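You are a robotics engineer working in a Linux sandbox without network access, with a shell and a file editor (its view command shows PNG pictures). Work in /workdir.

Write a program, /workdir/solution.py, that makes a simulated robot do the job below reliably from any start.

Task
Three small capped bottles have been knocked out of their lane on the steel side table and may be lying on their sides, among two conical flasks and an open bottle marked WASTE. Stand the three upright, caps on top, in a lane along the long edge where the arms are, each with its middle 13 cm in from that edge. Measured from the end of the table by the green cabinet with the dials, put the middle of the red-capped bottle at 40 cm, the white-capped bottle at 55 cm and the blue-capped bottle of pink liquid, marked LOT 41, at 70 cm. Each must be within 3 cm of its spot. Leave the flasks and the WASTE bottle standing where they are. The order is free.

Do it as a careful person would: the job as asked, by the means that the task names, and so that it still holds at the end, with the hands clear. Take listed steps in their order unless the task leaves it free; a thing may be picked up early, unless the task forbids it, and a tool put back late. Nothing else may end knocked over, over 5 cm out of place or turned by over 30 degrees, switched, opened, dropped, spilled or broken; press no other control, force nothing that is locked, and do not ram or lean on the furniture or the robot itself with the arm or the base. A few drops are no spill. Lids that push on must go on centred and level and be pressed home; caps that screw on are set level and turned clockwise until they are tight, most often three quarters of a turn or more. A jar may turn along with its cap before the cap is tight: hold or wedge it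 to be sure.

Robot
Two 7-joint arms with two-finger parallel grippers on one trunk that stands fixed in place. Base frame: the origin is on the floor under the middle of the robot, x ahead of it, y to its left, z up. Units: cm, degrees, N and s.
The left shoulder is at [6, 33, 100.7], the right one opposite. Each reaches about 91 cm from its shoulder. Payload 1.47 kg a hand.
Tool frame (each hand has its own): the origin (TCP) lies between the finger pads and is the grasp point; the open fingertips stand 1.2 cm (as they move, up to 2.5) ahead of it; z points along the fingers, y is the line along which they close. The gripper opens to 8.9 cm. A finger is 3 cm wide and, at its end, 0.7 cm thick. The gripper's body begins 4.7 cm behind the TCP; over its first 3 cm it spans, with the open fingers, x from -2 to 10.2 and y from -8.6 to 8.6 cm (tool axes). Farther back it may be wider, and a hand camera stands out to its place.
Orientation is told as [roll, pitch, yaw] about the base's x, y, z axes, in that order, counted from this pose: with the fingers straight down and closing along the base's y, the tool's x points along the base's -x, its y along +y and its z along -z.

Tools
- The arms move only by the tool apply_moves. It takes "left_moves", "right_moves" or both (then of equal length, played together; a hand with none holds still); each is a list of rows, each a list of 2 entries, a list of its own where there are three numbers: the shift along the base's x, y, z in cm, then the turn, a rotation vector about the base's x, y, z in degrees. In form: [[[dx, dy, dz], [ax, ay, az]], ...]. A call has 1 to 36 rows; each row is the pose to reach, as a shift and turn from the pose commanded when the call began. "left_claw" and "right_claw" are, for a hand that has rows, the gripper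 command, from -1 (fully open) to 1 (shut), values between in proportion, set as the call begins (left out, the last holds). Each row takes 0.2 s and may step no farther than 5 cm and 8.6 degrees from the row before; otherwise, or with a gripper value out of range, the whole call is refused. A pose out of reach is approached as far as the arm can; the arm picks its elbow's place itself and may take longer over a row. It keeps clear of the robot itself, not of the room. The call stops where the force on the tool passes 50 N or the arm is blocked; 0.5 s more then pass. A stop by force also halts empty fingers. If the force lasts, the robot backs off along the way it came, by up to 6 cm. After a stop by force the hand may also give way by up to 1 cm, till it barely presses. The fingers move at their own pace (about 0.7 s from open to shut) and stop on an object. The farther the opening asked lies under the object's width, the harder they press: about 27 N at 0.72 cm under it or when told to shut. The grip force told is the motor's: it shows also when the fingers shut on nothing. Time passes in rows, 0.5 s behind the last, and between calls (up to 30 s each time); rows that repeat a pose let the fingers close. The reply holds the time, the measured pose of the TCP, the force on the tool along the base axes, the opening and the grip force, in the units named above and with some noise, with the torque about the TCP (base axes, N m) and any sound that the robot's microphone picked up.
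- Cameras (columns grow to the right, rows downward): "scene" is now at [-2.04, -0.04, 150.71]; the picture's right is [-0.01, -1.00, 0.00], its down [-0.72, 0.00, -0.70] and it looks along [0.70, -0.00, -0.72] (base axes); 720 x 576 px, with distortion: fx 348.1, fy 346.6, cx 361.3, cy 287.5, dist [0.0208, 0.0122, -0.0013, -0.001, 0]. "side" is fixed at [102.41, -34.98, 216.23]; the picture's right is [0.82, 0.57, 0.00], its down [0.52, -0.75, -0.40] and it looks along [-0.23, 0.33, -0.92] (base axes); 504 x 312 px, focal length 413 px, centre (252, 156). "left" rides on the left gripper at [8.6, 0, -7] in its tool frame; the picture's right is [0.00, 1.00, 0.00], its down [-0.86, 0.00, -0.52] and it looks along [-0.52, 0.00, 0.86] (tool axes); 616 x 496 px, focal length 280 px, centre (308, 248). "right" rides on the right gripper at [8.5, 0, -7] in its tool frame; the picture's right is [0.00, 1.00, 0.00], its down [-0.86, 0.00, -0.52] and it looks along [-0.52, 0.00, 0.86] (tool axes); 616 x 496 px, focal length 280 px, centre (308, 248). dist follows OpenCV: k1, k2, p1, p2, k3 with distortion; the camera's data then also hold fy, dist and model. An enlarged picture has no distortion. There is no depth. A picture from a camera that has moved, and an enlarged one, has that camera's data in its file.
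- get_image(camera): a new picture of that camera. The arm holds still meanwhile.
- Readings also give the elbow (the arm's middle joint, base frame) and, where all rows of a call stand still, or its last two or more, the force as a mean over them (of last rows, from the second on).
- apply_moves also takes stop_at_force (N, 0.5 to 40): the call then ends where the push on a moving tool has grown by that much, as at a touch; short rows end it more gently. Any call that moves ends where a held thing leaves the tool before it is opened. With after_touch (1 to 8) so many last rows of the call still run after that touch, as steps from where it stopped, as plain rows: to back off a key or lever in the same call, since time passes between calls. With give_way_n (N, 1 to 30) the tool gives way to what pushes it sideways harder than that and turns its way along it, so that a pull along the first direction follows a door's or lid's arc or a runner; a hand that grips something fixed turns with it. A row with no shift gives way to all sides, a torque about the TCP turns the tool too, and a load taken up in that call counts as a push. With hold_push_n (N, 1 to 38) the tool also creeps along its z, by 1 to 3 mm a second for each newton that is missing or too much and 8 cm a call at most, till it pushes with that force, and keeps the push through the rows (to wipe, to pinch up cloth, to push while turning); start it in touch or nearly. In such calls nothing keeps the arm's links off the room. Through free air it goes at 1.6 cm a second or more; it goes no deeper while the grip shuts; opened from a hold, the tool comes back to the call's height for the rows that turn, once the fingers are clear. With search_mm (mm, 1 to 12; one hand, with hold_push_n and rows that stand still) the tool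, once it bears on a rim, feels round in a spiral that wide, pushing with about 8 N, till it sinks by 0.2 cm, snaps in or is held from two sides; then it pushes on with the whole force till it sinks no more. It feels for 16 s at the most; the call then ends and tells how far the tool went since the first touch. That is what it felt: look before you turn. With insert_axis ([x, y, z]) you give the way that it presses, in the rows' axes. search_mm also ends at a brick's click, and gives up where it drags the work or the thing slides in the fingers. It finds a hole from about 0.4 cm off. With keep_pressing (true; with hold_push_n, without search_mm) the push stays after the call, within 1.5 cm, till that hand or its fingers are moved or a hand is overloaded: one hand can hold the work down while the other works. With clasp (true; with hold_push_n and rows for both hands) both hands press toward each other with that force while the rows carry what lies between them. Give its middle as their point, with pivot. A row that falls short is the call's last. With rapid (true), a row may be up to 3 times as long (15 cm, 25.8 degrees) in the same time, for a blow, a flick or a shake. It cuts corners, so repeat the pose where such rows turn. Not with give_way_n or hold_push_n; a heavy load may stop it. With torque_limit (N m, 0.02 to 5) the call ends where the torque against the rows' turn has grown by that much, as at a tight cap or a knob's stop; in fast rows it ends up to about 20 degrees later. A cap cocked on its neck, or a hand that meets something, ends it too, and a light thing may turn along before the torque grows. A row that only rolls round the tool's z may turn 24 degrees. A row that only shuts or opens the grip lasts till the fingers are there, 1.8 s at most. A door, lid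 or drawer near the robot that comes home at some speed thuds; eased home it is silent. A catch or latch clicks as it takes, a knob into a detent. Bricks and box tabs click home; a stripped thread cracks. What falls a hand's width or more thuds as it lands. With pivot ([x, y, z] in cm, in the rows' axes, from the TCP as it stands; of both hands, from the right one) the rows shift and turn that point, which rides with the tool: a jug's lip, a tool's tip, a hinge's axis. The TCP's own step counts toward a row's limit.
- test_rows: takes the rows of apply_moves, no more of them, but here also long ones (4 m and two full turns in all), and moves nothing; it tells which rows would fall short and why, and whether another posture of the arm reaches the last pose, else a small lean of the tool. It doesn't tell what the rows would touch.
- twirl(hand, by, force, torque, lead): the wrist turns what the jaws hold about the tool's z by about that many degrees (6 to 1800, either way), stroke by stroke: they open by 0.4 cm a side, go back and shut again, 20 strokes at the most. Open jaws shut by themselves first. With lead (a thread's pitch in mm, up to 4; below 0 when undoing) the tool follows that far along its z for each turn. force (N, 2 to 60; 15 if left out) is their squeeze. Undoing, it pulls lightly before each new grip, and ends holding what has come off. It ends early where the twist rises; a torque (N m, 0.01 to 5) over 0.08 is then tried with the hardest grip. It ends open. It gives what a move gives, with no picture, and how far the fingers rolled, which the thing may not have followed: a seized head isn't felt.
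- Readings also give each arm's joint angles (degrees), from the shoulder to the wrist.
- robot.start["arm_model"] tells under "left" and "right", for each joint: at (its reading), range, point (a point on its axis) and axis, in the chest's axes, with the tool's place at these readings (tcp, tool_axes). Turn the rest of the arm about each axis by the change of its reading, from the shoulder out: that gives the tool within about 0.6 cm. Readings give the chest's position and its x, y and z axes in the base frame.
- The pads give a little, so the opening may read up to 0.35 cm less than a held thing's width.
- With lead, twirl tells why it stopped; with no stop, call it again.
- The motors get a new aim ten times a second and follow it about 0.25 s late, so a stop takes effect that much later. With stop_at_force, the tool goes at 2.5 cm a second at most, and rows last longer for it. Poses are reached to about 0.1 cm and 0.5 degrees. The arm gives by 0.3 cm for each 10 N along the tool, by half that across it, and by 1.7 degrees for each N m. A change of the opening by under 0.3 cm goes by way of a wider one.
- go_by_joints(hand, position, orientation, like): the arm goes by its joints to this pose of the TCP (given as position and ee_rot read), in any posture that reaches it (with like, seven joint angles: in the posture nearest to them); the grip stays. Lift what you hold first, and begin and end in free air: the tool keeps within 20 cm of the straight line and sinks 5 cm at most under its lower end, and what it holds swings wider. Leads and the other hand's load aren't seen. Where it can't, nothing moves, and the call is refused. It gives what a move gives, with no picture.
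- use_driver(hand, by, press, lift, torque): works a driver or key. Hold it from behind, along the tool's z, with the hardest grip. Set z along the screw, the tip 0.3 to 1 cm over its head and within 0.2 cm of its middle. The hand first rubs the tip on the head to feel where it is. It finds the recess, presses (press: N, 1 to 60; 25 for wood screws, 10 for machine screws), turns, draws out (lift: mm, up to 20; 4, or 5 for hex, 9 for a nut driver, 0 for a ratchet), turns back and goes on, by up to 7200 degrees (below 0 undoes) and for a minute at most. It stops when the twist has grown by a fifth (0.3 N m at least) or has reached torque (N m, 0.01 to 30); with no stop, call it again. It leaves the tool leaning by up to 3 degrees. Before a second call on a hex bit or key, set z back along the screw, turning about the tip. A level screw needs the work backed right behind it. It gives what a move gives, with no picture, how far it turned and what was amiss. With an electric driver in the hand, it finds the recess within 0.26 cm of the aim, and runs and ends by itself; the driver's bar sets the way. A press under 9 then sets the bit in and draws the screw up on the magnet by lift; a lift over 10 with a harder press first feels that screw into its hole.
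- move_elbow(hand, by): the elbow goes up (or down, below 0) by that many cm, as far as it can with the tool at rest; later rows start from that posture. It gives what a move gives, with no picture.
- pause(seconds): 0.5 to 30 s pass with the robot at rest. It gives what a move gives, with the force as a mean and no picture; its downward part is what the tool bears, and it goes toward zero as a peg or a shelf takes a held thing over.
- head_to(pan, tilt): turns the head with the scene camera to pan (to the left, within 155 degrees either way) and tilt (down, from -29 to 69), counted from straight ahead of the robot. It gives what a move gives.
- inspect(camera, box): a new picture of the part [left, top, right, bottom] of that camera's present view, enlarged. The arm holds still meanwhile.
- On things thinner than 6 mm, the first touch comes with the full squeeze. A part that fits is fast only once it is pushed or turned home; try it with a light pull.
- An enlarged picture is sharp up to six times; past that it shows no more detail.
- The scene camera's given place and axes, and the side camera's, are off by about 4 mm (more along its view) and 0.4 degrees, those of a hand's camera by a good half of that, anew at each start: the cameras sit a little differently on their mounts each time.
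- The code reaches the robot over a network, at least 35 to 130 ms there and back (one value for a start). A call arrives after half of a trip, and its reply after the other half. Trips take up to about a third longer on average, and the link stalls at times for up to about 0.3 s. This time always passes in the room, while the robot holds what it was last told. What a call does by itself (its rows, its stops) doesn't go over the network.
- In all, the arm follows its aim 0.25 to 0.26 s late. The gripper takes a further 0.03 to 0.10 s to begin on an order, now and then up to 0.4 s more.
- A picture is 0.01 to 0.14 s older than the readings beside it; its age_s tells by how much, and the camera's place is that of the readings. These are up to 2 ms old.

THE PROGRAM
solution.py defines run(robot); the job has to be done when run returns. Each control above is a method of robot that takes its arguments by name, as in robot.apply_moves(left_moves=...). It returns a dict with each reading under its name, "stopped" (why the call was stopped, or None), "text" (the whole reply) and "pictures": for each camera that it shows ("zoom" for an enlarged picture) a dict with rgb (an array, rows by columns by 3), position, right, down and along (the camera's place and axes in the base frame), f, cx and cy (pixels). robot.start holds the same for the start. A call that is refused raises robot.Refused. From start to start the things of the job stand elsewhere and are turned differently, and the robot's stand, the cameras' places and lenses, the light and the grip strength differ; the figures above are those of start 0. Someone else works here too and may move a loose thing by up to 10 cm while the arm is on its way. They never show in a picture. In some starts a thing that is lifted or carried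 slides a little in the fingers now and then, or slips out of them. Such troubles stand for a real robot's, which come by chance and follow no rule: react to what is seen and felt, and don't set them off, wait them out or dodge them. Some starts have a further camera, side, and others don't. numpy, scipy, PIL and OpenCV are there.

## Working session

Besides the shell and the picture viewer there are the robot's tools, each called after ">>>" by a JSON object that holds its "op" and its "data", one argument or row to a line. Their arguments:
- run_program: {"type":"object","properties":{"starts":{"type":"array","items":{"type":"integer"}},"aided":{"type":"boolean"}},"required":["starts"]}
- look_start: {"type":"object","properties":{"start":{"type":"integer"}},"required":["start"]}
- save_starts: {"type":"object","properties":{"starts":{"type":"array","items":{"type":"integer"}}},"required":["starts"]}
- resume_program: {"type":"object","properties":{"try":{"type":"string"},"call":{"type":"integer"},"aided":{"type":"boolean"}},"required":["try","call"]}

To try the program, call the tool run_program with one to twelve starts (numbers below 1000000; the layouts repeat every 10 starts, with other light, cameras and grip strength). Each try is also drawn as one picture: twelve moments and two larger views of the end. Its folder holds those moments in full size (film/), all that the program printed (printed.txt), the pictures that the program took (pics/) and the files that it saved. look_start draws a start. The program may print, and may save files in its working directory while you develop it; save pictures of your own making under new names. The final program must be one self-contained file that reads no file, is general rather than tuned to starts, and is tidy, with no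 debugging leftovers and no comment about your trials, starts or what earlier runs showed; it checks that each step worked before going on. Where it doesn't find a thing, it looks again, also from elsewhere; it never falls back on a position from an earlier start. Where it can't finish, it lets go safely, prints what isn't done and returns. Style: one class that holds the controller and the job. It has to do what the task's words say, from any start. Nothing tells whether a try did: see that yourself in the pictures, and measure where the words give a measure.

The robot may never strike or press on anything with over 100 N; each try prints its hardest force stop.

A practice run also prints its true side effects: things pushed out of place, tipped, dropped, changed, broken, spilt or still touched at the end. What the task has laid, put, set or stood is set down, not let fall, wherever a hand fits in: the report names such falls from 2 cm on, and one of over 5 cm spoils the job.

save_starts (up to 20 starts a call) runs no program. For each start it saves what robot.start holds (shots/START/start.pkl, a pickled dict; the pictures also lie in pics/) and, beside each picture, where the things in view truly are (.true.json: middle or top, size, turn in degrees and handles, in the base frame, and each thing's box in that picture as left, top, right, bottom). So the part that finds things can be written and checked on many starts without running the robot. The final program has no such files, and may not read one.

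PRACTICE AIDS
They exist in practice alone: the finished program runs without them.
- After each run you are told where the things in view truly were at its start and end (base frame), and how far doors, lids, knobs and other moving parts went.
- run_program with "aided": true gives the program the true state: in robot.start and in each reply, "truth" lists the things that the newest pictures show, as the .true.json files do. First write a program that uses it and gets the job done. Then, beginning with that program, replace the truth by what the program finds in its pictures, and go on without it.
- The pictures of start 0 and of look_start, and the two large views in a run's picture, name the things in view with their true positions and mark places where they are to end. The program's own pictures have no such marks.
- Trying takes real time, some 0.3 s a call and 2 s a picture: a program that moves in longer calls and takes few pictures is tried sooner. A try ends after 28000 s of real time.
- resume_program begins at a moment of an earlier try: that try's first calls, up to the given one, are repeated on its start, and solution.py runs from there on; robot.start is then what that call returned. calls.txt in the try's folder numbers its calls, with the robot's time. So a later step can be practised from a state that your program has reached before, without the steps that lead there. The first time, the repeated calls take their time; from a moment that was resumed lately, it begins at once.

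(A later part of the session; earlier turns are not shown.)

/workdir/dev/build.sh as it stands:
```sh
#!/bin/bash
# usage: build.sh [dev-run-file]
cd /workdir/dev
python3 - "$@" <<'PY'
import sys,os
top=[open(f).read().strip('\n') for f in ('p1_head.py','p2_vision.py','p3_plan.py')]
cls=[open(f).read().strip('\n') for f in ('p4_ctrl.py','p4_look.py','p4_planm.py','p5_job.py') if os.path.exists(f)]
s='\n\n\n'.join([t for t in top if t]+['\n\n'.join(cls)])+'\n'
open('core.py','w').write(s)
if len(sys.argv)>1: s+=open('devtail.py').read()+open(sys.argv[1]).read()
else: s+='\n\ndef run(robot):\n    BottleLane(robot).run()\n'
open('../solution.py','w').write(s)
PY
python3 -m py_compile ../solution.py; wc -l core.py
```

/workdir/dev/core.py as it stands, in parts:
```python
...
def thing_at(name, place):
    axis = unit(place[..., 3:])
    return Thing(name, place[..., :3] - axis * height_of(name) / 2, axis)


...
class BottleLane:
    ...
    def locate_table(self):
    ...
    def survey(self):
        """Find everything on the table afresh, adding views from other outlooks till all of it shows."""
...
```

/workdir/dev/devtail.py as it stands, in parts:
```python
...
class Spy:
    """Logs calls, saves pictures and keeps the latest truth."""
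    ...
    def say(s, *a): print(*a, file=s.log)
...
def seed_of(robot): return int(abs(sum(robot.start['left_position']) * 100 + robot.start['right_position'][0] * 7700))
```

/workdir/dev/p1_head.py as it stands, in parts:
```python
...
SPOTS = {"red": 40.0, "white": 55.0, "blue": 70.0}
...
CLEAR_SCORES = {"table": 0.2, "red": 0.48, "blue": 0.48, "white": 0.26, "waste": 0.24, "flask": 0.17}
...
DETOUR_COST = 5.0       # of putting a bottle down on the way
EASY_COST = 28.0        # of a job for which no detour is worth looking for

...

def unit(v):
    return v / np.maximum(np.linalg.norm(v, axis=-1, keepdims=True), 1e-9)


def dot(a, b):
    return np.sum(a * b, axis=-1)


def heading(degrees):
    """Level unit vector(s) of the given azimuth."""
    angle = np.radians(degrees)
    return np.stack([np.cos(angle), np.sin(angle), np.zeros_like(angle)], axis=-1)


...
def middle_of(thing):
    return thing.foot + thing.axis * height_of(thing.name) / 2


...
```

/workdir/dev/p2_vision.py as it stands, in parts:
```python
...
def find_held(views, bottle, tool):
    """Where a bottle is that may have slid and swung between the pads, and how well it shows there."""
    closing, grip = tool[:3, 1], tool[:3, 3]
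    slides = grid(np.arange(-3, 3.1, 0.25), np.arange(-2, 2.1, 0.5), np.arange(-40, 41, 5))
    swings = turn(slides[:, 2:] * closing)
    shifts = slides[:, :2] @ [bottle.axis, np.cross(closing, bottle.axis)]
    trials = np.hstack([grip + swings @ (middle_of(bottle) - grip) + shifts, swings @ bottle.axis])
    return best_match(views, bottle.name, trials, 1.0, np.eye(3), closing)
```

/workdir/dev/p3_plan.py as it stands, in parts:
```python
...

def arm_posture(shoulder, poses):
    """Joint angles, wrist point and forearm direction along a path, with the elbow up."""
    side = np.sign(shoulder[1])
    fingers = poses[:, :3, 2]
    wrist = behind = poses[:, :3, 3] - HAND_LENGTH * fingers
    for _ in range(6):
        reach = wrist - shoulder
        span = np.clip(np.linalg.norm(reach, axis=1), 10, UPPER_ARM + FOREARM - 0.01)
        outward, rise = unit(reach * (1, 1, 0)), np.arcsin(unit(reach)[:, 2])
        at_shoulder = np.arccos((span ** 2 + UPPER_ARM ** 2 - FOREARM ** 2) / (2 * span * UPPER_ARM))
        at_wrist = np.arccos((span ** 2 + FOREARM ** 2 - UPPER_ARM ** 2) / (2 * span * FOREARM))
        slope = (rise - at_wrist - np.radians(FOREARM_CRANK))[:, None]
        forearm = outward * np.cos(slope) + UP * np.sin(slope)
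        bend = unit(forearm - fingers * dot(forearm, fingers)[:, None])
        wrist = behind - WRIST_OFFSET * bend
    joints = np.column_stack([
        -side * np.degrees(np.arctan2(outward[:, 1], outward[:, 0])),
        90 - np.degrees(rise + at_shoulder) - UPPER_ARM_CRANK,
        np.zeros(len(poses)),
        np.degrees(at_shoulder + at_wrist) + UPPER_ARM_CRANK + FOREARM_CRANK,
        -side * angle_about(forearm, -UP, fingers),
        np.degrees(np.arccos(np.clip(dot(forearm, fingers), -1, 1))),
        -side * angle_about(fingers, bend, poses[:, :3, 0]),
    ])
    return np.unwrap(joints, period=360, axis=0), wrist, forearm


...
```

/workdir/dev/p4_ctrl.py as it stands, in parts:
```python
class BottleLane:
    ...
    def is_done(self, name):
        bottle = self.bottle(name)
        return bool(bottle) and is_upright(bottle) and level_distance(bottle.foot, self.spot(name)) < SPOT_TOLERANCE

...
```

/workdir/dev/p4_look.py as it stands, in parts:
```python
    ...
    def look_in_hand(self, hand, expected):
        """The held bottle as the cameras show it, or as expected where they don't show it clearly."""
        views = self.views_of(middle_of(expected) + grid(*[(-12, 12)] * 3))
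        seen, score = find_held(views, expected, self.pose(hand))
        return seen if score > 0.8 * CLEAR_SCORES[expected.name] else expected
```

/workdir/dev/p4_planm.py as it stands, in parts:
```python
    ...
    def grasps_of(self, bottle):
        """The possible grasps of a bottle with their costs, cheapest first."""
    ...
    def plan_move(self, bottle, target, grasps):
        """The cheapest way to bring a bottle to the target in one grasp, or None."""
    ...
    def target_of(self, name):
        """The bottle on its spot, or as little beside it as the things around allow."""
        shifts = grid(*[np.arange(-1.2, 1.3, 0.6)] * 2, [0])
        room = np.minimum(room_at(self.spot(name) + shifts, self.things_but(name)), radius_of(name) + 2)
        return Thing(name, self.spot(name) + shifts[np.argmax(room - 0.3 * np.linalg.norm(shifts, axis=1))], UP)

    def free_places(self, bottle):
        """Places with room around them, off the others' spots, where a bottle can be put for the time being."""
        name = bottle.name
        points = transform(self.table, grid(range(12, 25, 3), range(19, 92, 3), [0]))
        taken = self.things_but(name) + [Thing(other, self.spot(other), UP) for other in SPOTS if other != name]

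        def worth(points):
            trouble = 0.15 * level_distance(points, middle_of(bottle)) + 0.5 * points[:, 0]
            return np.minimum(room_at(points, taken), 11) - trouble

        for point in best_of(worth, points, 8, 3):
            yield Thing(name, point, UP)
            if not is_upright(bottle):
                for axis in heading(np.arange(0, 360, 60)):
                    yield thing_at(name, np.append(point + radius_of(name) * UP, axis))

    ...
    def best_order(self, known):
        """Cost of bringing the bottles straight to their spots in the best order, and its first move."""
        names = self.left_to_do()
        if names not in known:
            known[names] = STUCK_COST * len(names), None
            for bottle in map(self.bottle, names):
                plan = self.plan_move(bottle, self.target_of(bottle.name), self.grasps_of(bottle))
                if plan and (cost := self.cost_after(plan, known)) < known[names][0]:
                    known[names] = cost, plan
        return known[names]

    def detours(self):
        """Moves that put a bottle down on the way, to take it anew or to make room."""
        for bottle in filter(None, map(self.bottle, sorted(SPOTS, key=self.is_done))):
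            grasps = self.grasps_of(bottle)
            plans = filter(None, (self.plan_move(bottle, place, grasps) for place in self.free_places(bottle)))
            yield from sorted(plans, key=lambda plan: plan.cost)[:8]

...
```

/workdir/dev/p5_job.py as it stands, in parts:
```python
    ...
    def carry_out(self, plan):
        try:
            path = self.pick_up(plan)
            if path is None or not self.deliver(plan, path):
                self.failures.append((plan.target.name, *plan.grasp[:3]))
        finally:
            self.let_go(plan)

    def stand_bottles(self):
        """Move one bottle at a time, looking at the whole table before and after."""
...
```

```bash
cd /workdir/dev && python3 - <<'PY'
def sub(f,a,b,n=1):
    s=open(f).read(); assert s.count(a)==n,(f,a,s.count(a)); open(f,'w').write(s.replace(a,b))
sub('p2_vision.py','np.arange(-3, 3.1, 0.25), np.arange(-2, 2.1, 0.5), np.arange(-40, 41, 5)','np.arange(-4, 4.1, 0.25), np.arange(-2.5, 2.6, 0.5), np.arange(-70, 71, 5)')
sub('p4_look.py','score > 0.8 * CLEAR_SCORES[expected.name]','score > 0.7 * CLEAR_SCORES[expected.name]')
sub('p1_head.py','''def unit(v):
    return v / np.maximum(np.linalg.norm(v, axis=-1, keepdims=True), 1e-9)


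def dot(a, b):
    return np.sum(a * b, axis=-1)
''','''def dot(a, b):
    return np.einsum("...i,...i", a, b)


def unit(v):
    return v / np.sqrt(dot(v, v) + 1e-18)[..., None]
''')
sub('p3_plan.py','''def arm_posture(shoulder, poses):
    """Joint angles, wrist point and forearm direction along a path, with the elbow up."""
''','''def arm_posture(shoulder, poses):
    """Joint angles, wrist point and forearm direction along a path, with the elbow up."""
''')
sub('p4_planm.py','''    def free_places(self, bottle):''','''    def direct_move(self, bottle):
        return self.plan_move(bottle, self.target_of(bottle.name), self.grasps_of(bottle))

    def free_places(self, bottle):''')
sub('p4_planm.py','''            for bottle in map(self.bottle, names):
                plan = self.plan_move(bottle, self.target_of(bottle.name), self.grasps_of(bottle))
''','''            for name in names:
                plan = self.direct_move(self.bottle(name))
''')
sub('p4_planm.py','''        """Moves that put a bottle down on the way, to take it anew or to make room."""
        for bottle in filter(None, map(self.bottle, sorted(SPOTS, key=self.is_done))):
''','''        """Moves that put a bottle down on the way, to take it anew or to make room; stuck bottles first."""
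        bottles = filter(None, map(self.bottle, SPOTS))
        for bottle in sorted(bottles, key=lambda bottle: (self.is_done(bottle.name), bool(self.direct_move(bottle)))):
''')
sub('p1_head.py','EASY_COST = 28.0','EASY_COST = 35.0')
PY
./build.sh run_logged.py; export OMP_NUM_THREADS=1; nohup python3 t_mc.py "[116]+list(range(120,200,2))" > /tmp/m1.txt 2>&1 &
cd /workdir/dev; export OMP_NUM_THREADS=1; nohup python3 t_mc.py "[119,103]+list(range(121,200,2))" > /tmp/m2.txt 2>&1 &
sleep 570; cat /tmp/m1.txt /tmp/m2.txt
```

```text
967 core.py
116 moved L2 n0 blue[73.7, 9.7]@180 gap 0.7 True ['b26.5', 'w1.2', 'r3.4'] 151
120 moved L3 n2 red[62.9, -23.4]@180 gap 5.0 True ['r4.2'] 1
122 other L8 n2 waste[82.7, -5.5]^ gap 5.2 True ['r5.5'] 1
124 moved L8 n2 red[72.5, -36.6]@180 gap 3.9 True ['r8.0'] 1
126 other L3 n0 flask[82.9, 19.7]^ gap 2.9 True ['b2.0', 'w1.3', 'r2.0'] 22
128 moved L7 n1 white[69.2, -7.7]@180 gap 11.6 True ['w2.4', 'r6.3'] 10
130 other L7 n1 waste[88.9, -2.3]^ gap 2.6 True ['w3.0', 'r6.3'] 5
132 moved L8 n0 blue[76.4, -0.8]@180 gap 2.0 True ['b22.0', 'w2.0', 'r5.5'] 21
134 other L7 n2 flask[80.5, 5.7]^ gap 8.3 True ['r6.3'] 1
136 moved L9 n0 blue[72.5, 14.7]@180 gap 6.1 True ['w2.5', 'r4.0', 'b2.5'] 21
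138 other L6 n1 flask[74.7, 1.6]^ gap 6.8 True ['w2.1', 'r6.2'] 7
140 moved L6 n2 red[64.6, -34.6]@180 gap 6.5 True ['r2.5*', 'r7.0'] 15
142 other L0 n0 white[56.9, -9.4]@180 gap 2.3 True ['w10.9', 'r4.4', 'b1.9'] 19
144 moved L3 n2 red[69.8, -23.4]@180 gap 0.2 True ['r10.0'] 1
146 other L8 n2 flask[78.8, 9.8]^ gap 12.1 True ['r5.5'] 1
148 moved L0 n1 white[54.9, -4.1]@180 gap 6.0 True ['w1.4', 'b1.9'] 7
150 other L5 n0 white[76.3, -19.2]@180 gap 4.1 True ['b3.0', 'w5.9', 'r8.4'] 28
152 moved L6 n0 blue[73.4, 7.9]@180 gap 0.5 True ['w2.1', 'r6.2', 'b2.1'] 23
154 other L3 n1 flask[78.1, -12.8]^ gap 2.0 True ['w1.3', 'r2.0'] 7
156 moved L9 n0 blue[78.2, 3.8]@180 gap 3.2 True ['b17.6', 'w2.5', 'r4.0'] 27
158 other L4 n2 waste[80.0, -16.8]^ gap 6.6 True ['r8.3'] 1
160 moved L0 n1 white[58.1, -4.5]@180 gap 5.6 True ['w2.5', 'b1.9'] 7
162 other L5 n0 waste[98.1, -12.8]^ gap 11.8 True ['b3.0', 'w3.7', 'r8.4'] 18
164 moved L5 n0 blue[75.2, 8.2]@180 gap 3.7 True ['b2.3', 'w3.7', 'r8.4'] 23
166 other L9 n2 waste[89.6, -8.7]^ gap 5.0 True ['r4.0'] 1
168 moved L3 n0 blue[72.7, 9.8]@180 gap 1.2 True ['r2.0', 'w1.3', 'b2.5'] 21
170 other L7 n2 blue[71.2, 11.5]^ gap 3.8 True ['r6.3', 'b0.5'] 7
172 moved L3 n0 blue[68.0, 22.5]@180 gap 3.1 True ['b3.5', 'w1.3', 'r2.0'] 20
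174 other L3 n2 waste[87.7, -2.9]^ gap 10.0 True ['r2.0'] 1
176 moved L2 n2 red[69.2, -10.0]@180 gap 0.5 True ['w0.2*', 'r26.1*', 'r3.0', 'w0.2'] 67
178 other L5 n2 waste[99.2, -12.8]^ gap 12.4 True ['r8.4'] 1
180 moved L2 n1 white[59.9, -7.5]@180 gap 4.2 True ['w4.9', 'r3.4'] 7
182 other L7 n0 red[70.3, -25.9]@180 gap 5.1 True ['b3.0', 'w3.0', 'r5.4'] 22
119 drop L4 n2 red[64.7, -10.1]@8 gap 3.8 True ['r26.6*', 'r0.9'] 12
103 drop L5 n0 blue[70.5, 12.4]@37 gap 11.9 True ['b3.7*', 'b0.1', 'w3.7', 'r8.4'] 49
121 turned L2 n1 white[60.7, 6.9]@-170 gap 1.3 True ['b0.5*', 'r3.4', 'w1.2', 'b0.5'] 74
123 drop L0 n2 blue[60.7, 15.6]@-67 gap 7.5 True ['b1.5'] 1
125 turned L4 n2 red[64.6, -31.6]@141 gap 5.8 True ['r1.1'] 1
127 drop L5 n0 blue[67.7, 17.3]@-149 gap 16.0 True ['b0.7', 'w3.7', 'r8.4'] 19
129 turned L5 n1 white[76.0, -4.8]@-132 gap 4.5 True ['w3.0', 'r8.4'] 8
131 drop L4 n1 white[60.5, -0.3]@-5 gap 8.4 True ['w2.6*', 'w0.5', 'r8.3'] 31
133 turned L5 n2 red[69.8, -30.6]@-170 gap 5.5 True ['r5.9'] 1
135 drop L4 n1 white[62.2, -1.2]@66 gap 6.1 True ['w0.4', 'r8.3'] 5
137 turned L4 n2 red[69.4, -25.9]@-164 gap 2.5 True ['r4.5'] 1
139 drop L4 n1 white[68.5, 3.3]@31 gap 5.0 True ['w4.6*', 'w1.0', 'r8.3'] 34
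141 turned L3 n2 red[59.9, -19.4]@166 gap 6.8 True ['r1.0'] 1
143 drop L9 n1 white[61.0, -6.8]@-42 gap 8.3 True ['w3.2', 'r4.0'] 6
145 turned L5 n1 white[74.0, -5.0]@145 gap 8.3 True ['w2.4', 'r8.4'] 6
147 drop L0 n2 blue[52.6, 11.6]@101 gap 5.2 True ['b1.8'] 1
149 turned L3 n0 blue[69.9, 21.1]@-151 gap 2.2 True ['b1.3', 'w1.3', 'r2.0'] 22
151 drop L7 n1 white[63.2, -0.4]@172 gap 13.6 True ['w1.9', 'r6.3'] 7
153 turned L6 n2 red[66.7, -30.1]@-137 gap 3.7 True ['r2.4'] 2
155 drop L1 n0 red[58.5, -12.9]@-99 gap 14.6 True ['r0.5', 'w1.8', 'b6.3'] 25
157 turned L0 n0 red[66.6, -22.0]@143 gap 1.2 True ['b1.9', 'w1.0', 'r28.2'] 236
159 drop L8 n2 red[61.8, -13.1]@36 gap 5.8 True ['r3.2*', 'r2.3'] 11
161 turned L9 n1 white[74.3, -9.9]@151 gap 3.0 True ['w2.0', 'r4.0'] 6
163 drop L4 n2 red[60.7, -18.4]@-178 gap 11.5 True ['r2.8'] 2
```

```bash
cd /workdir/dev && cat > run_stress.py <<'PY'

class Stress(Logged):
    wrong = 0
    def look_closely(self, hand, bottle):
        r = super().look_closely(hand, bottle)
        if r is not None and self.wrong:
            self.wrong -= 1
            d = heading(self.rng.uniform(90, 270)) * self.rng.uniform(1.5, 6)
            self.robot.say('EVENT misled by', d.round(1)); r = r._replace(foot=r.foot + d)
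        return r
    def scramble(self):
        rng = self.rng
        for name in list(rng.permutation(list(SPOTS))):
            b = self.bottle(name); grasps = self.grasps_of(b)
            for k in range(40):
                m = middle_of(b) + heading(rng.uniform(0, 360)) * rng.uniform(0, 12)
                if m[0] - self.table[0, 3] < 10: continue
                t = thing_at(name, np.r_[m, heading(rng.uniform(-130, 130))])
                p = self.plan_move(b, t, grasps)
                if p and p.cost < 22:
                    self.carry_out(p); self.survey(); break
        self.robot.say('EVENT scrambled', *map(fmt, self.things))

def run(robot):
    j = Stress(Spy(robot)); j.rng = np.random.default_rng(seed_of(robot))
    j.locate_table(); j.survey()
    if j.rng.random() < 0.6: j.scramble()
    else: j.wrong = 3
    j.stand_bottles()
    print([n for n in SPOTS if not j.is_done(n)])
PY
cat > ev.sh <<'SH'
#!/bin/bash
for r in /workdir/runs/$1*; do echo "== $(basename $r) $(grep -c PLAN $r/log.txt) plans, costs $(grep PLAN $r/log.txt | sed -E 's/PLAN (.)[^(]*(.) ([0-9.]+) \(.(.)[a-z]*., (-?[0-9]+), (-?1).*/\1\2\3(\4\5,\6)/' | tr '\n' ' ') touches $(grep -c TOUCH $r/log.txt) heads $(grep -c head_ $r/log.txt) elbows $(grep -c move_ $r/log.txt)"; grep -h "EVENT\|REFUSED\|fall short" $r/log.txt | cut -c1-250; grep '!!' $r/log.txt | grep -v '!! TOUCH$' | cut -c1-330; cat $r/printed.txt; done
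SH
./build.sh run_stress.py; sleep 200; tail -n 9 /tmp/m1.txt; tail -n 19 /tmp/m2.txt
```

```text
967 core.py
170 other L7 n2 blue[71.2, 11.5]^ gap 3.8 True ['r6.3', 'b0.5'] 7
172 moved L3 n0 blue[68.0, 22.5]@180 gap 3.1 True ['b3.5', 'w1.3', 'r2.0'] 20
174 other L3 n2 waste[87.7, -2.9]^ gap 10.0 True ['r2.0'] 1
176 moved L2 n2 red[69.2, -10.0]@180 gap 0.5 True ['w0.2*', 'r26.1*', 'r3.0', 'w0.2'] 67
178 other L5 n2 waste[99.2, -12.8]^ gap 12.4 True ['r8.4'] 1
180 moved L2 n1 white[59.9, -7.5]@180 gap 4.2 True ['w4.9', 'r3.4'] 7
182 other L7 n0 red[70.3, -25.9]@180 gap 5.1 True ['b3.0', 'w3.0', 'r5.4'] 22
184 moved L3 n0 blue[62.3, 12.0]@180 gap 7.3 True ['b1.3', 'w1.3', 'r2.0'] 21
186 other L0 n1 waste[85.1, -6.8]^ gap 8.1 True ['w1.1', 'b1.9'] 7
163 drop L4 n2 red[60.7, -18.4]@-178 gap 11.5 True ['r2.8'] 2
165 turned L5 n1 white[67.7, -17.9]@-126 gap 5.7 True ['w2.1', 'r8.4'] 10
167 drop L7 n0 blue[69.4, 25.6]@135 gap 16.0 True ['b1.0', 'w3.0', 'r6.3'] 16
169 turned L9 n1 white[75.6, -11.5]@-155 gap 3.3 True ['w11.5', 'r4.0'] 5
171 drop L7 n0 blue[63.9, 27.1]@-162 gap 21.9 True ['w3.0', 'r6.3', 'b1.6'] 19
173 turned L8 n0 blue[68.6, 6.7]@179 gap 5.0 True ['b1.4', 'w2.0', 'r5.5'] 22
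175 drop L7 n1 white[66.1, 4.3]@113 gap 5.1 True ['r6.3', 'w5.5'] 6
177 turned L6 n1 white[67.3, -5.6]@-175 gap 8.3 True ['w1.4', 'r6.2'] 6
179 drop L9 n2 red[70.1, -10.7]@51 gap 4.6 True ['r5.1*', 'r2.0'] 13
181 turned L6 n2 red[65.1, -32.4]@-167 gap 5.7 True ['r4.3'] 1
183 drop L9 n2 red[71.8, -12.3]@-91 gap 3.9 True ['r2.1'] 1
185 turned L2 n0 blue[61.4, 15.2]@166 gap 5.1 True ['b5.9', 'w1.2', 'r3.4'] 25
187 drop L5 n0 blue[62.2, 27.0]@-152 gap 26.5 True ['w3.7', 'r8.4', 'b1.2'] 20
189 turned L3 n1 white[70.6, 3.6]@-140 gap 3.9 True ['w3.5', 'r2.0'] 7
191 drop L1 n2 blue[55.2, 22.5]@-112 gap 10.3 True ['b1.5'] 1
193 turned L6 n1 white[70.0, -4.3]@135 gap 6.6 True ['w5.7', 'r6.2'] 6
195 drop L2 n0 blue[58.1, 19.8]@61 gap 11.6 True ['b0.6', 'w1.2', 'r3.4'] 22
197 turned L9 n2 red[77.2, -29.7]@-171 gap 2.4 True ['r6.4'] 2
199 drop L4 n2 red[63.7, -11.9]@0 gap 5.0 True ['r11.2*', 'r0.9'] 13
```

>>> {"op": "run_program", "data": {
  "starts": [3000,3001,3002,3004,3005,3007,3008,3009],
  "aided": true
}}

```text
start 3000: the program ran to its end; ended at 270 s after 161 calls; force stops 0; side effects: none; picture: runs/015_start3000/film.png
truly, at the start (base frame, cm): pure water bottle middle [62.9, -1.6, 88.1], turned 91.0 degrees; side table top top [85.0, 0.0, 85.0], turned 180.0 degrees; sample bottle middle [66.4, 16.5, 87.8], turned 90.0 degrees; standard bottle middle [63.1, -17.6, 87.8], turned 90.0 degrees
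truly, at the end (base frame, cm): pure water bottle middle [60.4, -1.4, 91.4], turned 11.0 degrees; side table top top [85.0, 0.0, 85.0], turned 180.0 degrees; sample bottle middle [60.2, 13.5, 90.6], turned -104.0 degrees; standard bottle middle [60.4, -16.1, 90.6], turned 40.0 degrees; bottle cap middle [60.4, -16.1, 95.7], turned 40.0 degrees; bottle cap middle [60.2, 13.5, 95.7], turned -104.0 degrees; bottle cap middle [60.4, -1.4, 97.2], turned 11.0 degrees; conical flask middle [72.9, -17.0, 92.2], turned 180.0 degrees; conical flask middle [76.2, 17.0, 92.2], turned 180.0 degrees
[]

start 3001: the program ran to its end; ended at 328 s after 180 calls; force stops 0; side effects: none; picture: runs/015_start3001/film.png
truly, at the start (base frame, cm): pure water bottle middle [70.3, 11.6, 88.1], turned 91.0 degrees; side table top top [85.0, 5.0, 85.0], turned -180.0 degrees; sample bottle middle [73.8, 28.6, 87.8], turned 90.0 degrees; standard bottle middle [70.5, -4.8, 87.8], turned 90.0 degrees; bottle cap middle [65.5, -4.8, 87.8], turned 90.0 degrees
truly, at the end (base frame, cm): pure water bottle middle [59.9, 3.3, 91.4], turned -149.0 degrees; side table top top [85.0, 5.0, 85.0], turned -180.0 degrees; sample bottle middle [59.9, 18.4, 90.6], turned -119.0 degrees; standard bottle middle [59.9, -10.9, 90.6], turned 91.0 degrees; bottle cap middle [59.9, 18.4, 95.7], turned -119.0 degrees; bottle cap middle [59.9, -10.9, 95.7], turned 91.0 degrees; bottle cap middle [59.9, 3.3, 97.2], turned -149.0 degrees
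[]

start 3002: the program ran to its end; ended at 304 s after 172 calls; force stops 0; side effects: none; picture: runs/015_start3002/film.png
truly, at the start (base frame, cm): pure water bottle middle [63.5, -1.5, 88.1], turned 91.0 degrees; side table top top [85.0, 0.0, 85.0], turned 180.0 degrees; sample bottle middle [67.0, 16.5, 87.8], turned 90.0 degrees; standard bottle middle [63.7, -17.6, 87.8], turned 90.0 degrees; bottle cap middle [58.7, -17.6, 87.8], turned 90.0 degrees; bottle cap middle [57.7, -1.5, 88.1], turned 91.0 degrees; bottle cap middle [62.0, 16.5, 87.8], turned 90.0 degrees
truly, at the end (base frame, cm): pure water bottle middle [60.2, -1.1, 91.4], turned -41.0 degrees; side table top top [85.0, 0.0, 85.0], turned 180.0 degrees; sample bottle middle [60.2, 13.6, 90.6], turned -89.0 degrees; standard bottle middle [60.3, -16.3, 90.6], turned 46.0 degrees; bottle cap middle [60.3, -16.3, 95.7], turned 46.0 degrees; bottle cap middle [60.2, 13.6, 95.7], turned -89.0 degrees; bottle cap middle [60.2, -1.1, 97.2], turned -41.0 degrees; conical flask middle [73.5, -17.0, 92.2], turned 180.0 degrees; conical flask middle [76.9, 17.0, 92.2], turned 179.0 degrees
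[]

start 3004: the program ran to its end; ended at 273 s after 153 calls; force stops 0; side effects: none; picture: runs/015_start3004/film.png
truly, at the start (base frame, cm): pure water bottle middle [70.3, -13.8, 88.1], turned 91.0 degrees; side table top top [85.0, 0.0, 85.0], turned 180.0 degrees; sample bottle middle [73.8, 2.1, 87.7], turned 88.0 degrees; standard bottle middle [70.5, -31.8, 87.8], turned 90.0 degrees
truly, at the end (base frame, cm): pure water bottle middle [60.0, -1.0, 91.4], turned -55.0 degrees; side table top top [85.0, 0.0, 85.0], turned 180.0 degrees; sample bottle middle [59.8, 13.6, 90.6], turned 2.0 degrees; standard bottle middle [59.9, -16.1, 90.6], turned -28.0 degrees; bottle cap middle [59.9, -16.1, 95.7], turned -28.0 degrees; bottle cap middle [59.8, 13.6, 95.7], turned 2.0 degrees; bottle cap middle [60.0, -1.0, 97.2], turned -55.0 degrees; conical flask middle [80.3, -31.2, 92.2], turned 179.0 degrees
[]

start 3005: the program ran to its end; ended at 292 s after 145 calls; force stops 0; side effects: flask was pushed out of place; picture: runs/015_start3005/film.png
truly, at the start (base frame, cm): pure water bottle middle [75.3, -14.0, 88.1], turned 91.0 degrees; side table top top [90.0, 5.0, 85.0], turned 180.0 degrees; sample bottle middle [78.8, 3.7, 87.7], turned 88.0 degrees; standard bottle middle [75.5, -30.2, 87.8], turned 90.0 degrees
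truly, at the end (base frame, cm): pure water bottle middle [64.8, 3.9, 91.4], turned 42.0 degrees; side table top top [90.0, 5.0, 85.0], turned 180.0 degrees; sample bottle middle [64.8, 18.5, 90.6], turned -118.0 degrees; standard bottle middle [64.8, -10.8, 90.6], turned 67.0 degrees; bottle cap middle [64.8, 18.5, 95.7], turned -118.0 degrees; bottle cap middle [64.8, -10.8, 95.7], turned 67.0 degrees; bottle cap middle [64.8, 3.9, 97.2], turned 42.0 degrees
[]

start 3007: the program ran to its end; ended at 289 s after 130 calls; force stops 0; side effects: none; picture: runs/015_start3007/film.png
truly, at the start (base frame, cm): pure water bottle middle [75.3, -8.7, 88.1], turned 91.0 degrees; side table top top [90.0, 5.0, 85.0], turned -180.0 degrees; sample bottle middle [78.8, 7.6, 87.8], turned 90.0 degrees; standard bottle middle [75.5, -26.7, 87.8], turned 90.0 degrees
truly, at the end (base frame, cm): pure water bottle middle [64.7, 3.9, 91.4], turned 70.0 degrees; side table top top [90.0, 5.0, 85.0], turned -180.0 degrees; sample bottle middle [64.8, 18.1, 90.6], turned -45.0 degrees; standard bottle middle [64.7, -10.7, 90.6], turned 80.0 degrees; bottle cap middle [64.8, 18.1, 95.7], turned -45.0 degrees; bottle cap middle [64.7, -10.7, 95.7], turned 80.0 degrees; bottle cap middle [64.7, 3.9, 97.2], turned 70.0 degrees
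[]

start 3008: the program ran to its end; ended at 241 s after 147 calls; force stops 0; side effects: none; picture: runs/015_start3008/film.png
truly, at the start (base frame, cm): pure water bottle middle [70.3, -9.7, 88.1], turned 91.0 degrees; side table top top [85.0, 0.0, 85.0], turned 180.0 degrees; sample bottle middle [73.8, 6.9, 87.7], turned 88.0 degrees; standard bottle middle [70.5, -27.1, 87.8], turned 90.0 degrees
truly, at the end (base frame, cm): pure water bottle middle [60.2, -1.1, 91.4], turned -26.0 degrees; side table top top [85.0, 0.0, 85.0], turned 180.0 degrees; sample bottle middle [60.4, 13.7, 90.6], turned -120.0 degrees; standard bottle middle [60.3, -16.4, 90.6], turned 50.0 degrees; bottle cap middle [60.3, -16.4, 95.7], turned 50.0 degrees; bottle cap middle [60.4, 13.7, 95.7], turned -120.0 degrees; bottle cap middle [60.2, -1.1, 97.2], turned -26.0 degrees; conical flask middle [80.7, -26.6, 92.2], turned -178.0 degrees
[]

start 3009: the program ran to its end; ended at 267 s after 156 calls; force stops 0; side effects: none; picture: runs/015_start3009/film.png
truly, at the start (base frame, cm): pure water bottle middle [75.3, -5.3, 88.1], turned 91.0 degrees; side table top top [90.0, 0.0, 85.0], turned 180.0 degrees; sample bottle middle [78.8, 8.3, 87.8], turned 90.0 degrees; standard bottle middle [75.5, -21.3, 87.8], turned 90.0 degrees
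truly, at the end (base frame, cm): pure water bottle middle [64.8, -1.3, 91.4], turned -73.0 degrees; side table top top [90.0, 0.0, 85.0], turned 180.0 degrees; sample bottle middle [65.0, 13.9, 90.6], turned -51.0 degrees; standard bottle middle [65.0, -16.1, 90.6], turned -75.0 degrees; bottle cap middle [65.0, -16.1, 95.7], turned -75.0 degrees; bottle cap middle [65.0, 13.9, 95.7], turned -51.0 degrees; bottle cap middle [64.8, -1.3, 97.2], turned -73.0 degrees
[]
```

```bash
cd /workdir/dev && ./ev.sh 015; tail -n 8 /tmp/m1.txt
```

```text
== 015_start3000 6 plans, costs r]21.9(r15,1) b]4.5(l15,1) r]3.2(r0,1) b^2.8(l15,1) w^3.4(r25,1) r^3.1(r15,1)  touches 6 heads 1 elbows 0
EVENT slid [ 0.01 -0.1  -1.  ] 7.0
EVENT scrambled red[59.5, -11.0, 87.9][0.76, 0.65, 0.0] blue[57.1, 12.5, 87.9][-0.06, -1.0, 0.0] waste[78.4, -0.2, 93.3]^ white[62.7, -1.4, 88.2][-1.0, -0.01, 0.0] flask[72.6, -17.0, 92.4]^ flask[76.0, 16.9, 92.4]^
EVENT slid [-0.2   0.11 -1.42] 0.3
EVENT slid [ 0.01  0.28 -0.43] 5.4
[]
== 015_start3001 8 plans, costs r^1.5(r25,1) w^2.0(l25,1) w^5.0(l35,1) w^5.1(l15,1) w^7.5(l25,1) b^5.5(l25,1) b]2.2(l0,-1) b^1.7(l15,1)  touches 6 heads 1 elbows 0
EVENT misled by [-1.6  1.4  0. ]
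EVENT slid [ 0.21  0.02 -1.67] 0.3
EVENT misled by [-2.8  1.8  0. ]
EVENT slid [ 0.51  1.28 -3.02] 60.3
EVENT failure ('white', 'left', 25, 1)
EVENT gone white[76.2, 13.6, 88.5][-1.0, 0.0, 0.0]
EVENT failure ('white', 'left', 35, 1)
EVENT misled by [-2.9  3.2  0. ]
EVENT failure ('white', 'left', 15, 1)
EVENT failure ('blue', 'left', 25, 1)
EVENT slid [-0.26 -0.66 -0.71] 1.6
  240.7 apply l [60.2, 22.2, 93.4] w 0.0 g 18.6 Fz -0.4 J [-20, 31, 11, 98, 56, 83, -129] E [25, 38, 123] !! stopped in row 4 (left hand): the held thing left the tool; the commanded pose is now the measured one
[]
== 015_start3002 7 plans, costs b]2.2(l25,1) w]2.3(r25,1) r]20.0(r15,1) r]2.8(r0,1) r^0.7(r25,1) w^1.3(l25,1) b^0.4(l25,1)  touches 7 heads 1 elbows 0
EVENT scrambled red[59.6, -13.2, 87.7][0.88, 0.48, 0.0] blue[60.2, 21.9, 87.7][0.29, -0.96, 0.0] waste[78.9, -0.0, 93.1]^ white[64.2, -0.9, 88.0][-0.54, 0.84, 0.0] flask[76.4, 17.1, 92.2]^ flask[73.2, -16.9, 92.2]^
[]
== 015_start3004 6 plans, costs w]9.1(r25,-1) b]16.6(l25,-1) r]8.8(r25,1) w^0.8(r25,1) r^2.3(r25,1) b^11.6(l45,-1)  touches 6 heads 1 elbows 0
EVENT scrambled red[68.7, -36.0, 87.9][-0.2, -0.98, 0.0] blue[73.3, 2.7, 87.9][-0.54, 0.84, 0.0] waste[85.6, -14.2, 93.2]^ white[65.4, -6.5, 88.2][0.35, -0.94, 0.0] flask[83.4, 2.9, 92.3]^ flask[79.9, -31.0, 92.3]^
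EVENT slid [ 1.5   0.74 -0.55] 1.4
[]
== 015_start3005 6 plans, costs b^2.8(l25,1) b^4.5(l35,1) b^6.7(l45,-1) b^5.7(l15,1) w^3.9(r25,1) r^9.8(r25,1)  touches 5 heads 1 elbows 0
EVENT misled by [-4.   3.5  0. ]
EVENT failure ('blue', 'left', 25, 1)
EVENT misled by [-3.1 -0.2  0. ]
EVENT slid [-0.54  1.02 -2.73] 63.9
EVENT failure ('blue', 'left', 35, 1)
EVENT misled by [-2.3  0.8  0. ]
EVENT failure ('blue', 'left', 45, -1)
EVENT slid [ 0.25  1.68 -0.4 ] 4.2
  149.2 apply l [71.4, 8.3, 92.5] w 0.01 g 13.6 Fz 0.5 J [24, 43, 1, 65, -16, 64, 64] E [28, 23, 118] !! stopped in row 11 (left hand): the held thing left the tool; the commanded pose is now the measured one
[]
== 015_start3007 6 plans, costs b^2.8(l25,1) b^4.5(l35,1) b^4.8(l45,-1) b^2.5(l15,1) w^3.2(r25,1) r^7.2(r25,1)  touches 5 heads 1 elbows 0
EVENT misled by [-1.7 -4.3  0. ]
EVENT failure ('blue', 'left', 25, 1)
EVENT misled by [-1.8 -4.4  0. ]
EVENT failure ('blue', 'left', 35, 1)
EVENT misled by [-1.9  0.6  0. ]
EVENT failure ('blue', 'left', 45, -1)
EVENT slid [-0.02 -2.28 -0.51] 13.5
[]
== 015_start3008 6 plans, costs b]1.0(l25,1) w]11.7(r25,-1) r]12.5(r25,1) b^3.3(l25,1) w^5.8(r25,1) r^11.4(r15,1)  touches 5 heads 1 elbows 0
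EVENT slid [ 0.02 -0.06 -1.31] 8.8
EVENT failure (np.str_('red'), 'right', 25, 1)
EVENT scrambled red[70.6, -26.8, 87.6][-1.0, -0.06, 0.0] blue[65.2, 11.9, 87.6][-0.5, -0.87, 0.0] waste[86.0, -9.6, 92.9]^ white[74.0, 0.6, 87.9][-0.1, -0.99, 0.0] flask[83.7, 7.6, 92.0]^ flask[80.3, -26.5, 92.0]^
EVENT slid [-0.88 -2.15 -1.32] 13.8
EVENT slid [ 1.36 -0.49 -0.86] 3.5
[]
== 015_start3009 6 plans, costs r]10.1(r25,-1) w]9.6(r25,-1) b]7.8(l25,-1) r^0.3(r25,1) b^1.0(l25,1) w^15.1(r35,1)  touches 6 heads 1 elbows 0
EVENT slid [ 0.09 -0.16 -0.88] 1.7
EVENT scrambled red[66.3, -17.6, 87.8][-0.02, -1.0, 0.0] blue[68.9, 10.5, 87.8][-0.42, 0.91, 0.0] waste[90.7, -3.8, 93.2]^ white[78.8, -5.9, 88.1][-0.36, -0.93, 0.0] flask[85.2, -20.6, 92.3]^ flask[88.5, 13.3, 92.3]^
[]
184 moved L3 n0 blue[62.3, 12.0]@180 gap 7.3 True ['b1.3', 'w1.3', 'r2.0'] 21
186 other L0 n1 waste[85.1, -6.8]^ gap 8.1 True ['w1.1', 'b1.9'] 7
188 moved L4 n0 blue[71.9, -6.6]@180 gap 1.3 True ['w37.0*', 'b3.0', 'r8.3', 'w17.5'] 374
190 other L3 n1 red[59.1, -22.5]@180 gap 8.3 True ['r1.6*', 'r1.9', 'w9.5'] 35
192 moved L8 n1 white[67.7, -11.5]@180 gap 8.0 True ['w2.0', 'r5.5'] 7
194 other L9 n2 flask[84.8, -14.3]^ gap 2.0 True ['r4.0'] 1
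196 moved L2 n2 red[56.5, -13.6]@180 gap 6.7 True ['r3.5'] 2
198 other L4 n2 white[66.0, 2.6]^ gap 6.9 True ['w0.3', 'r8.3'] 7
```

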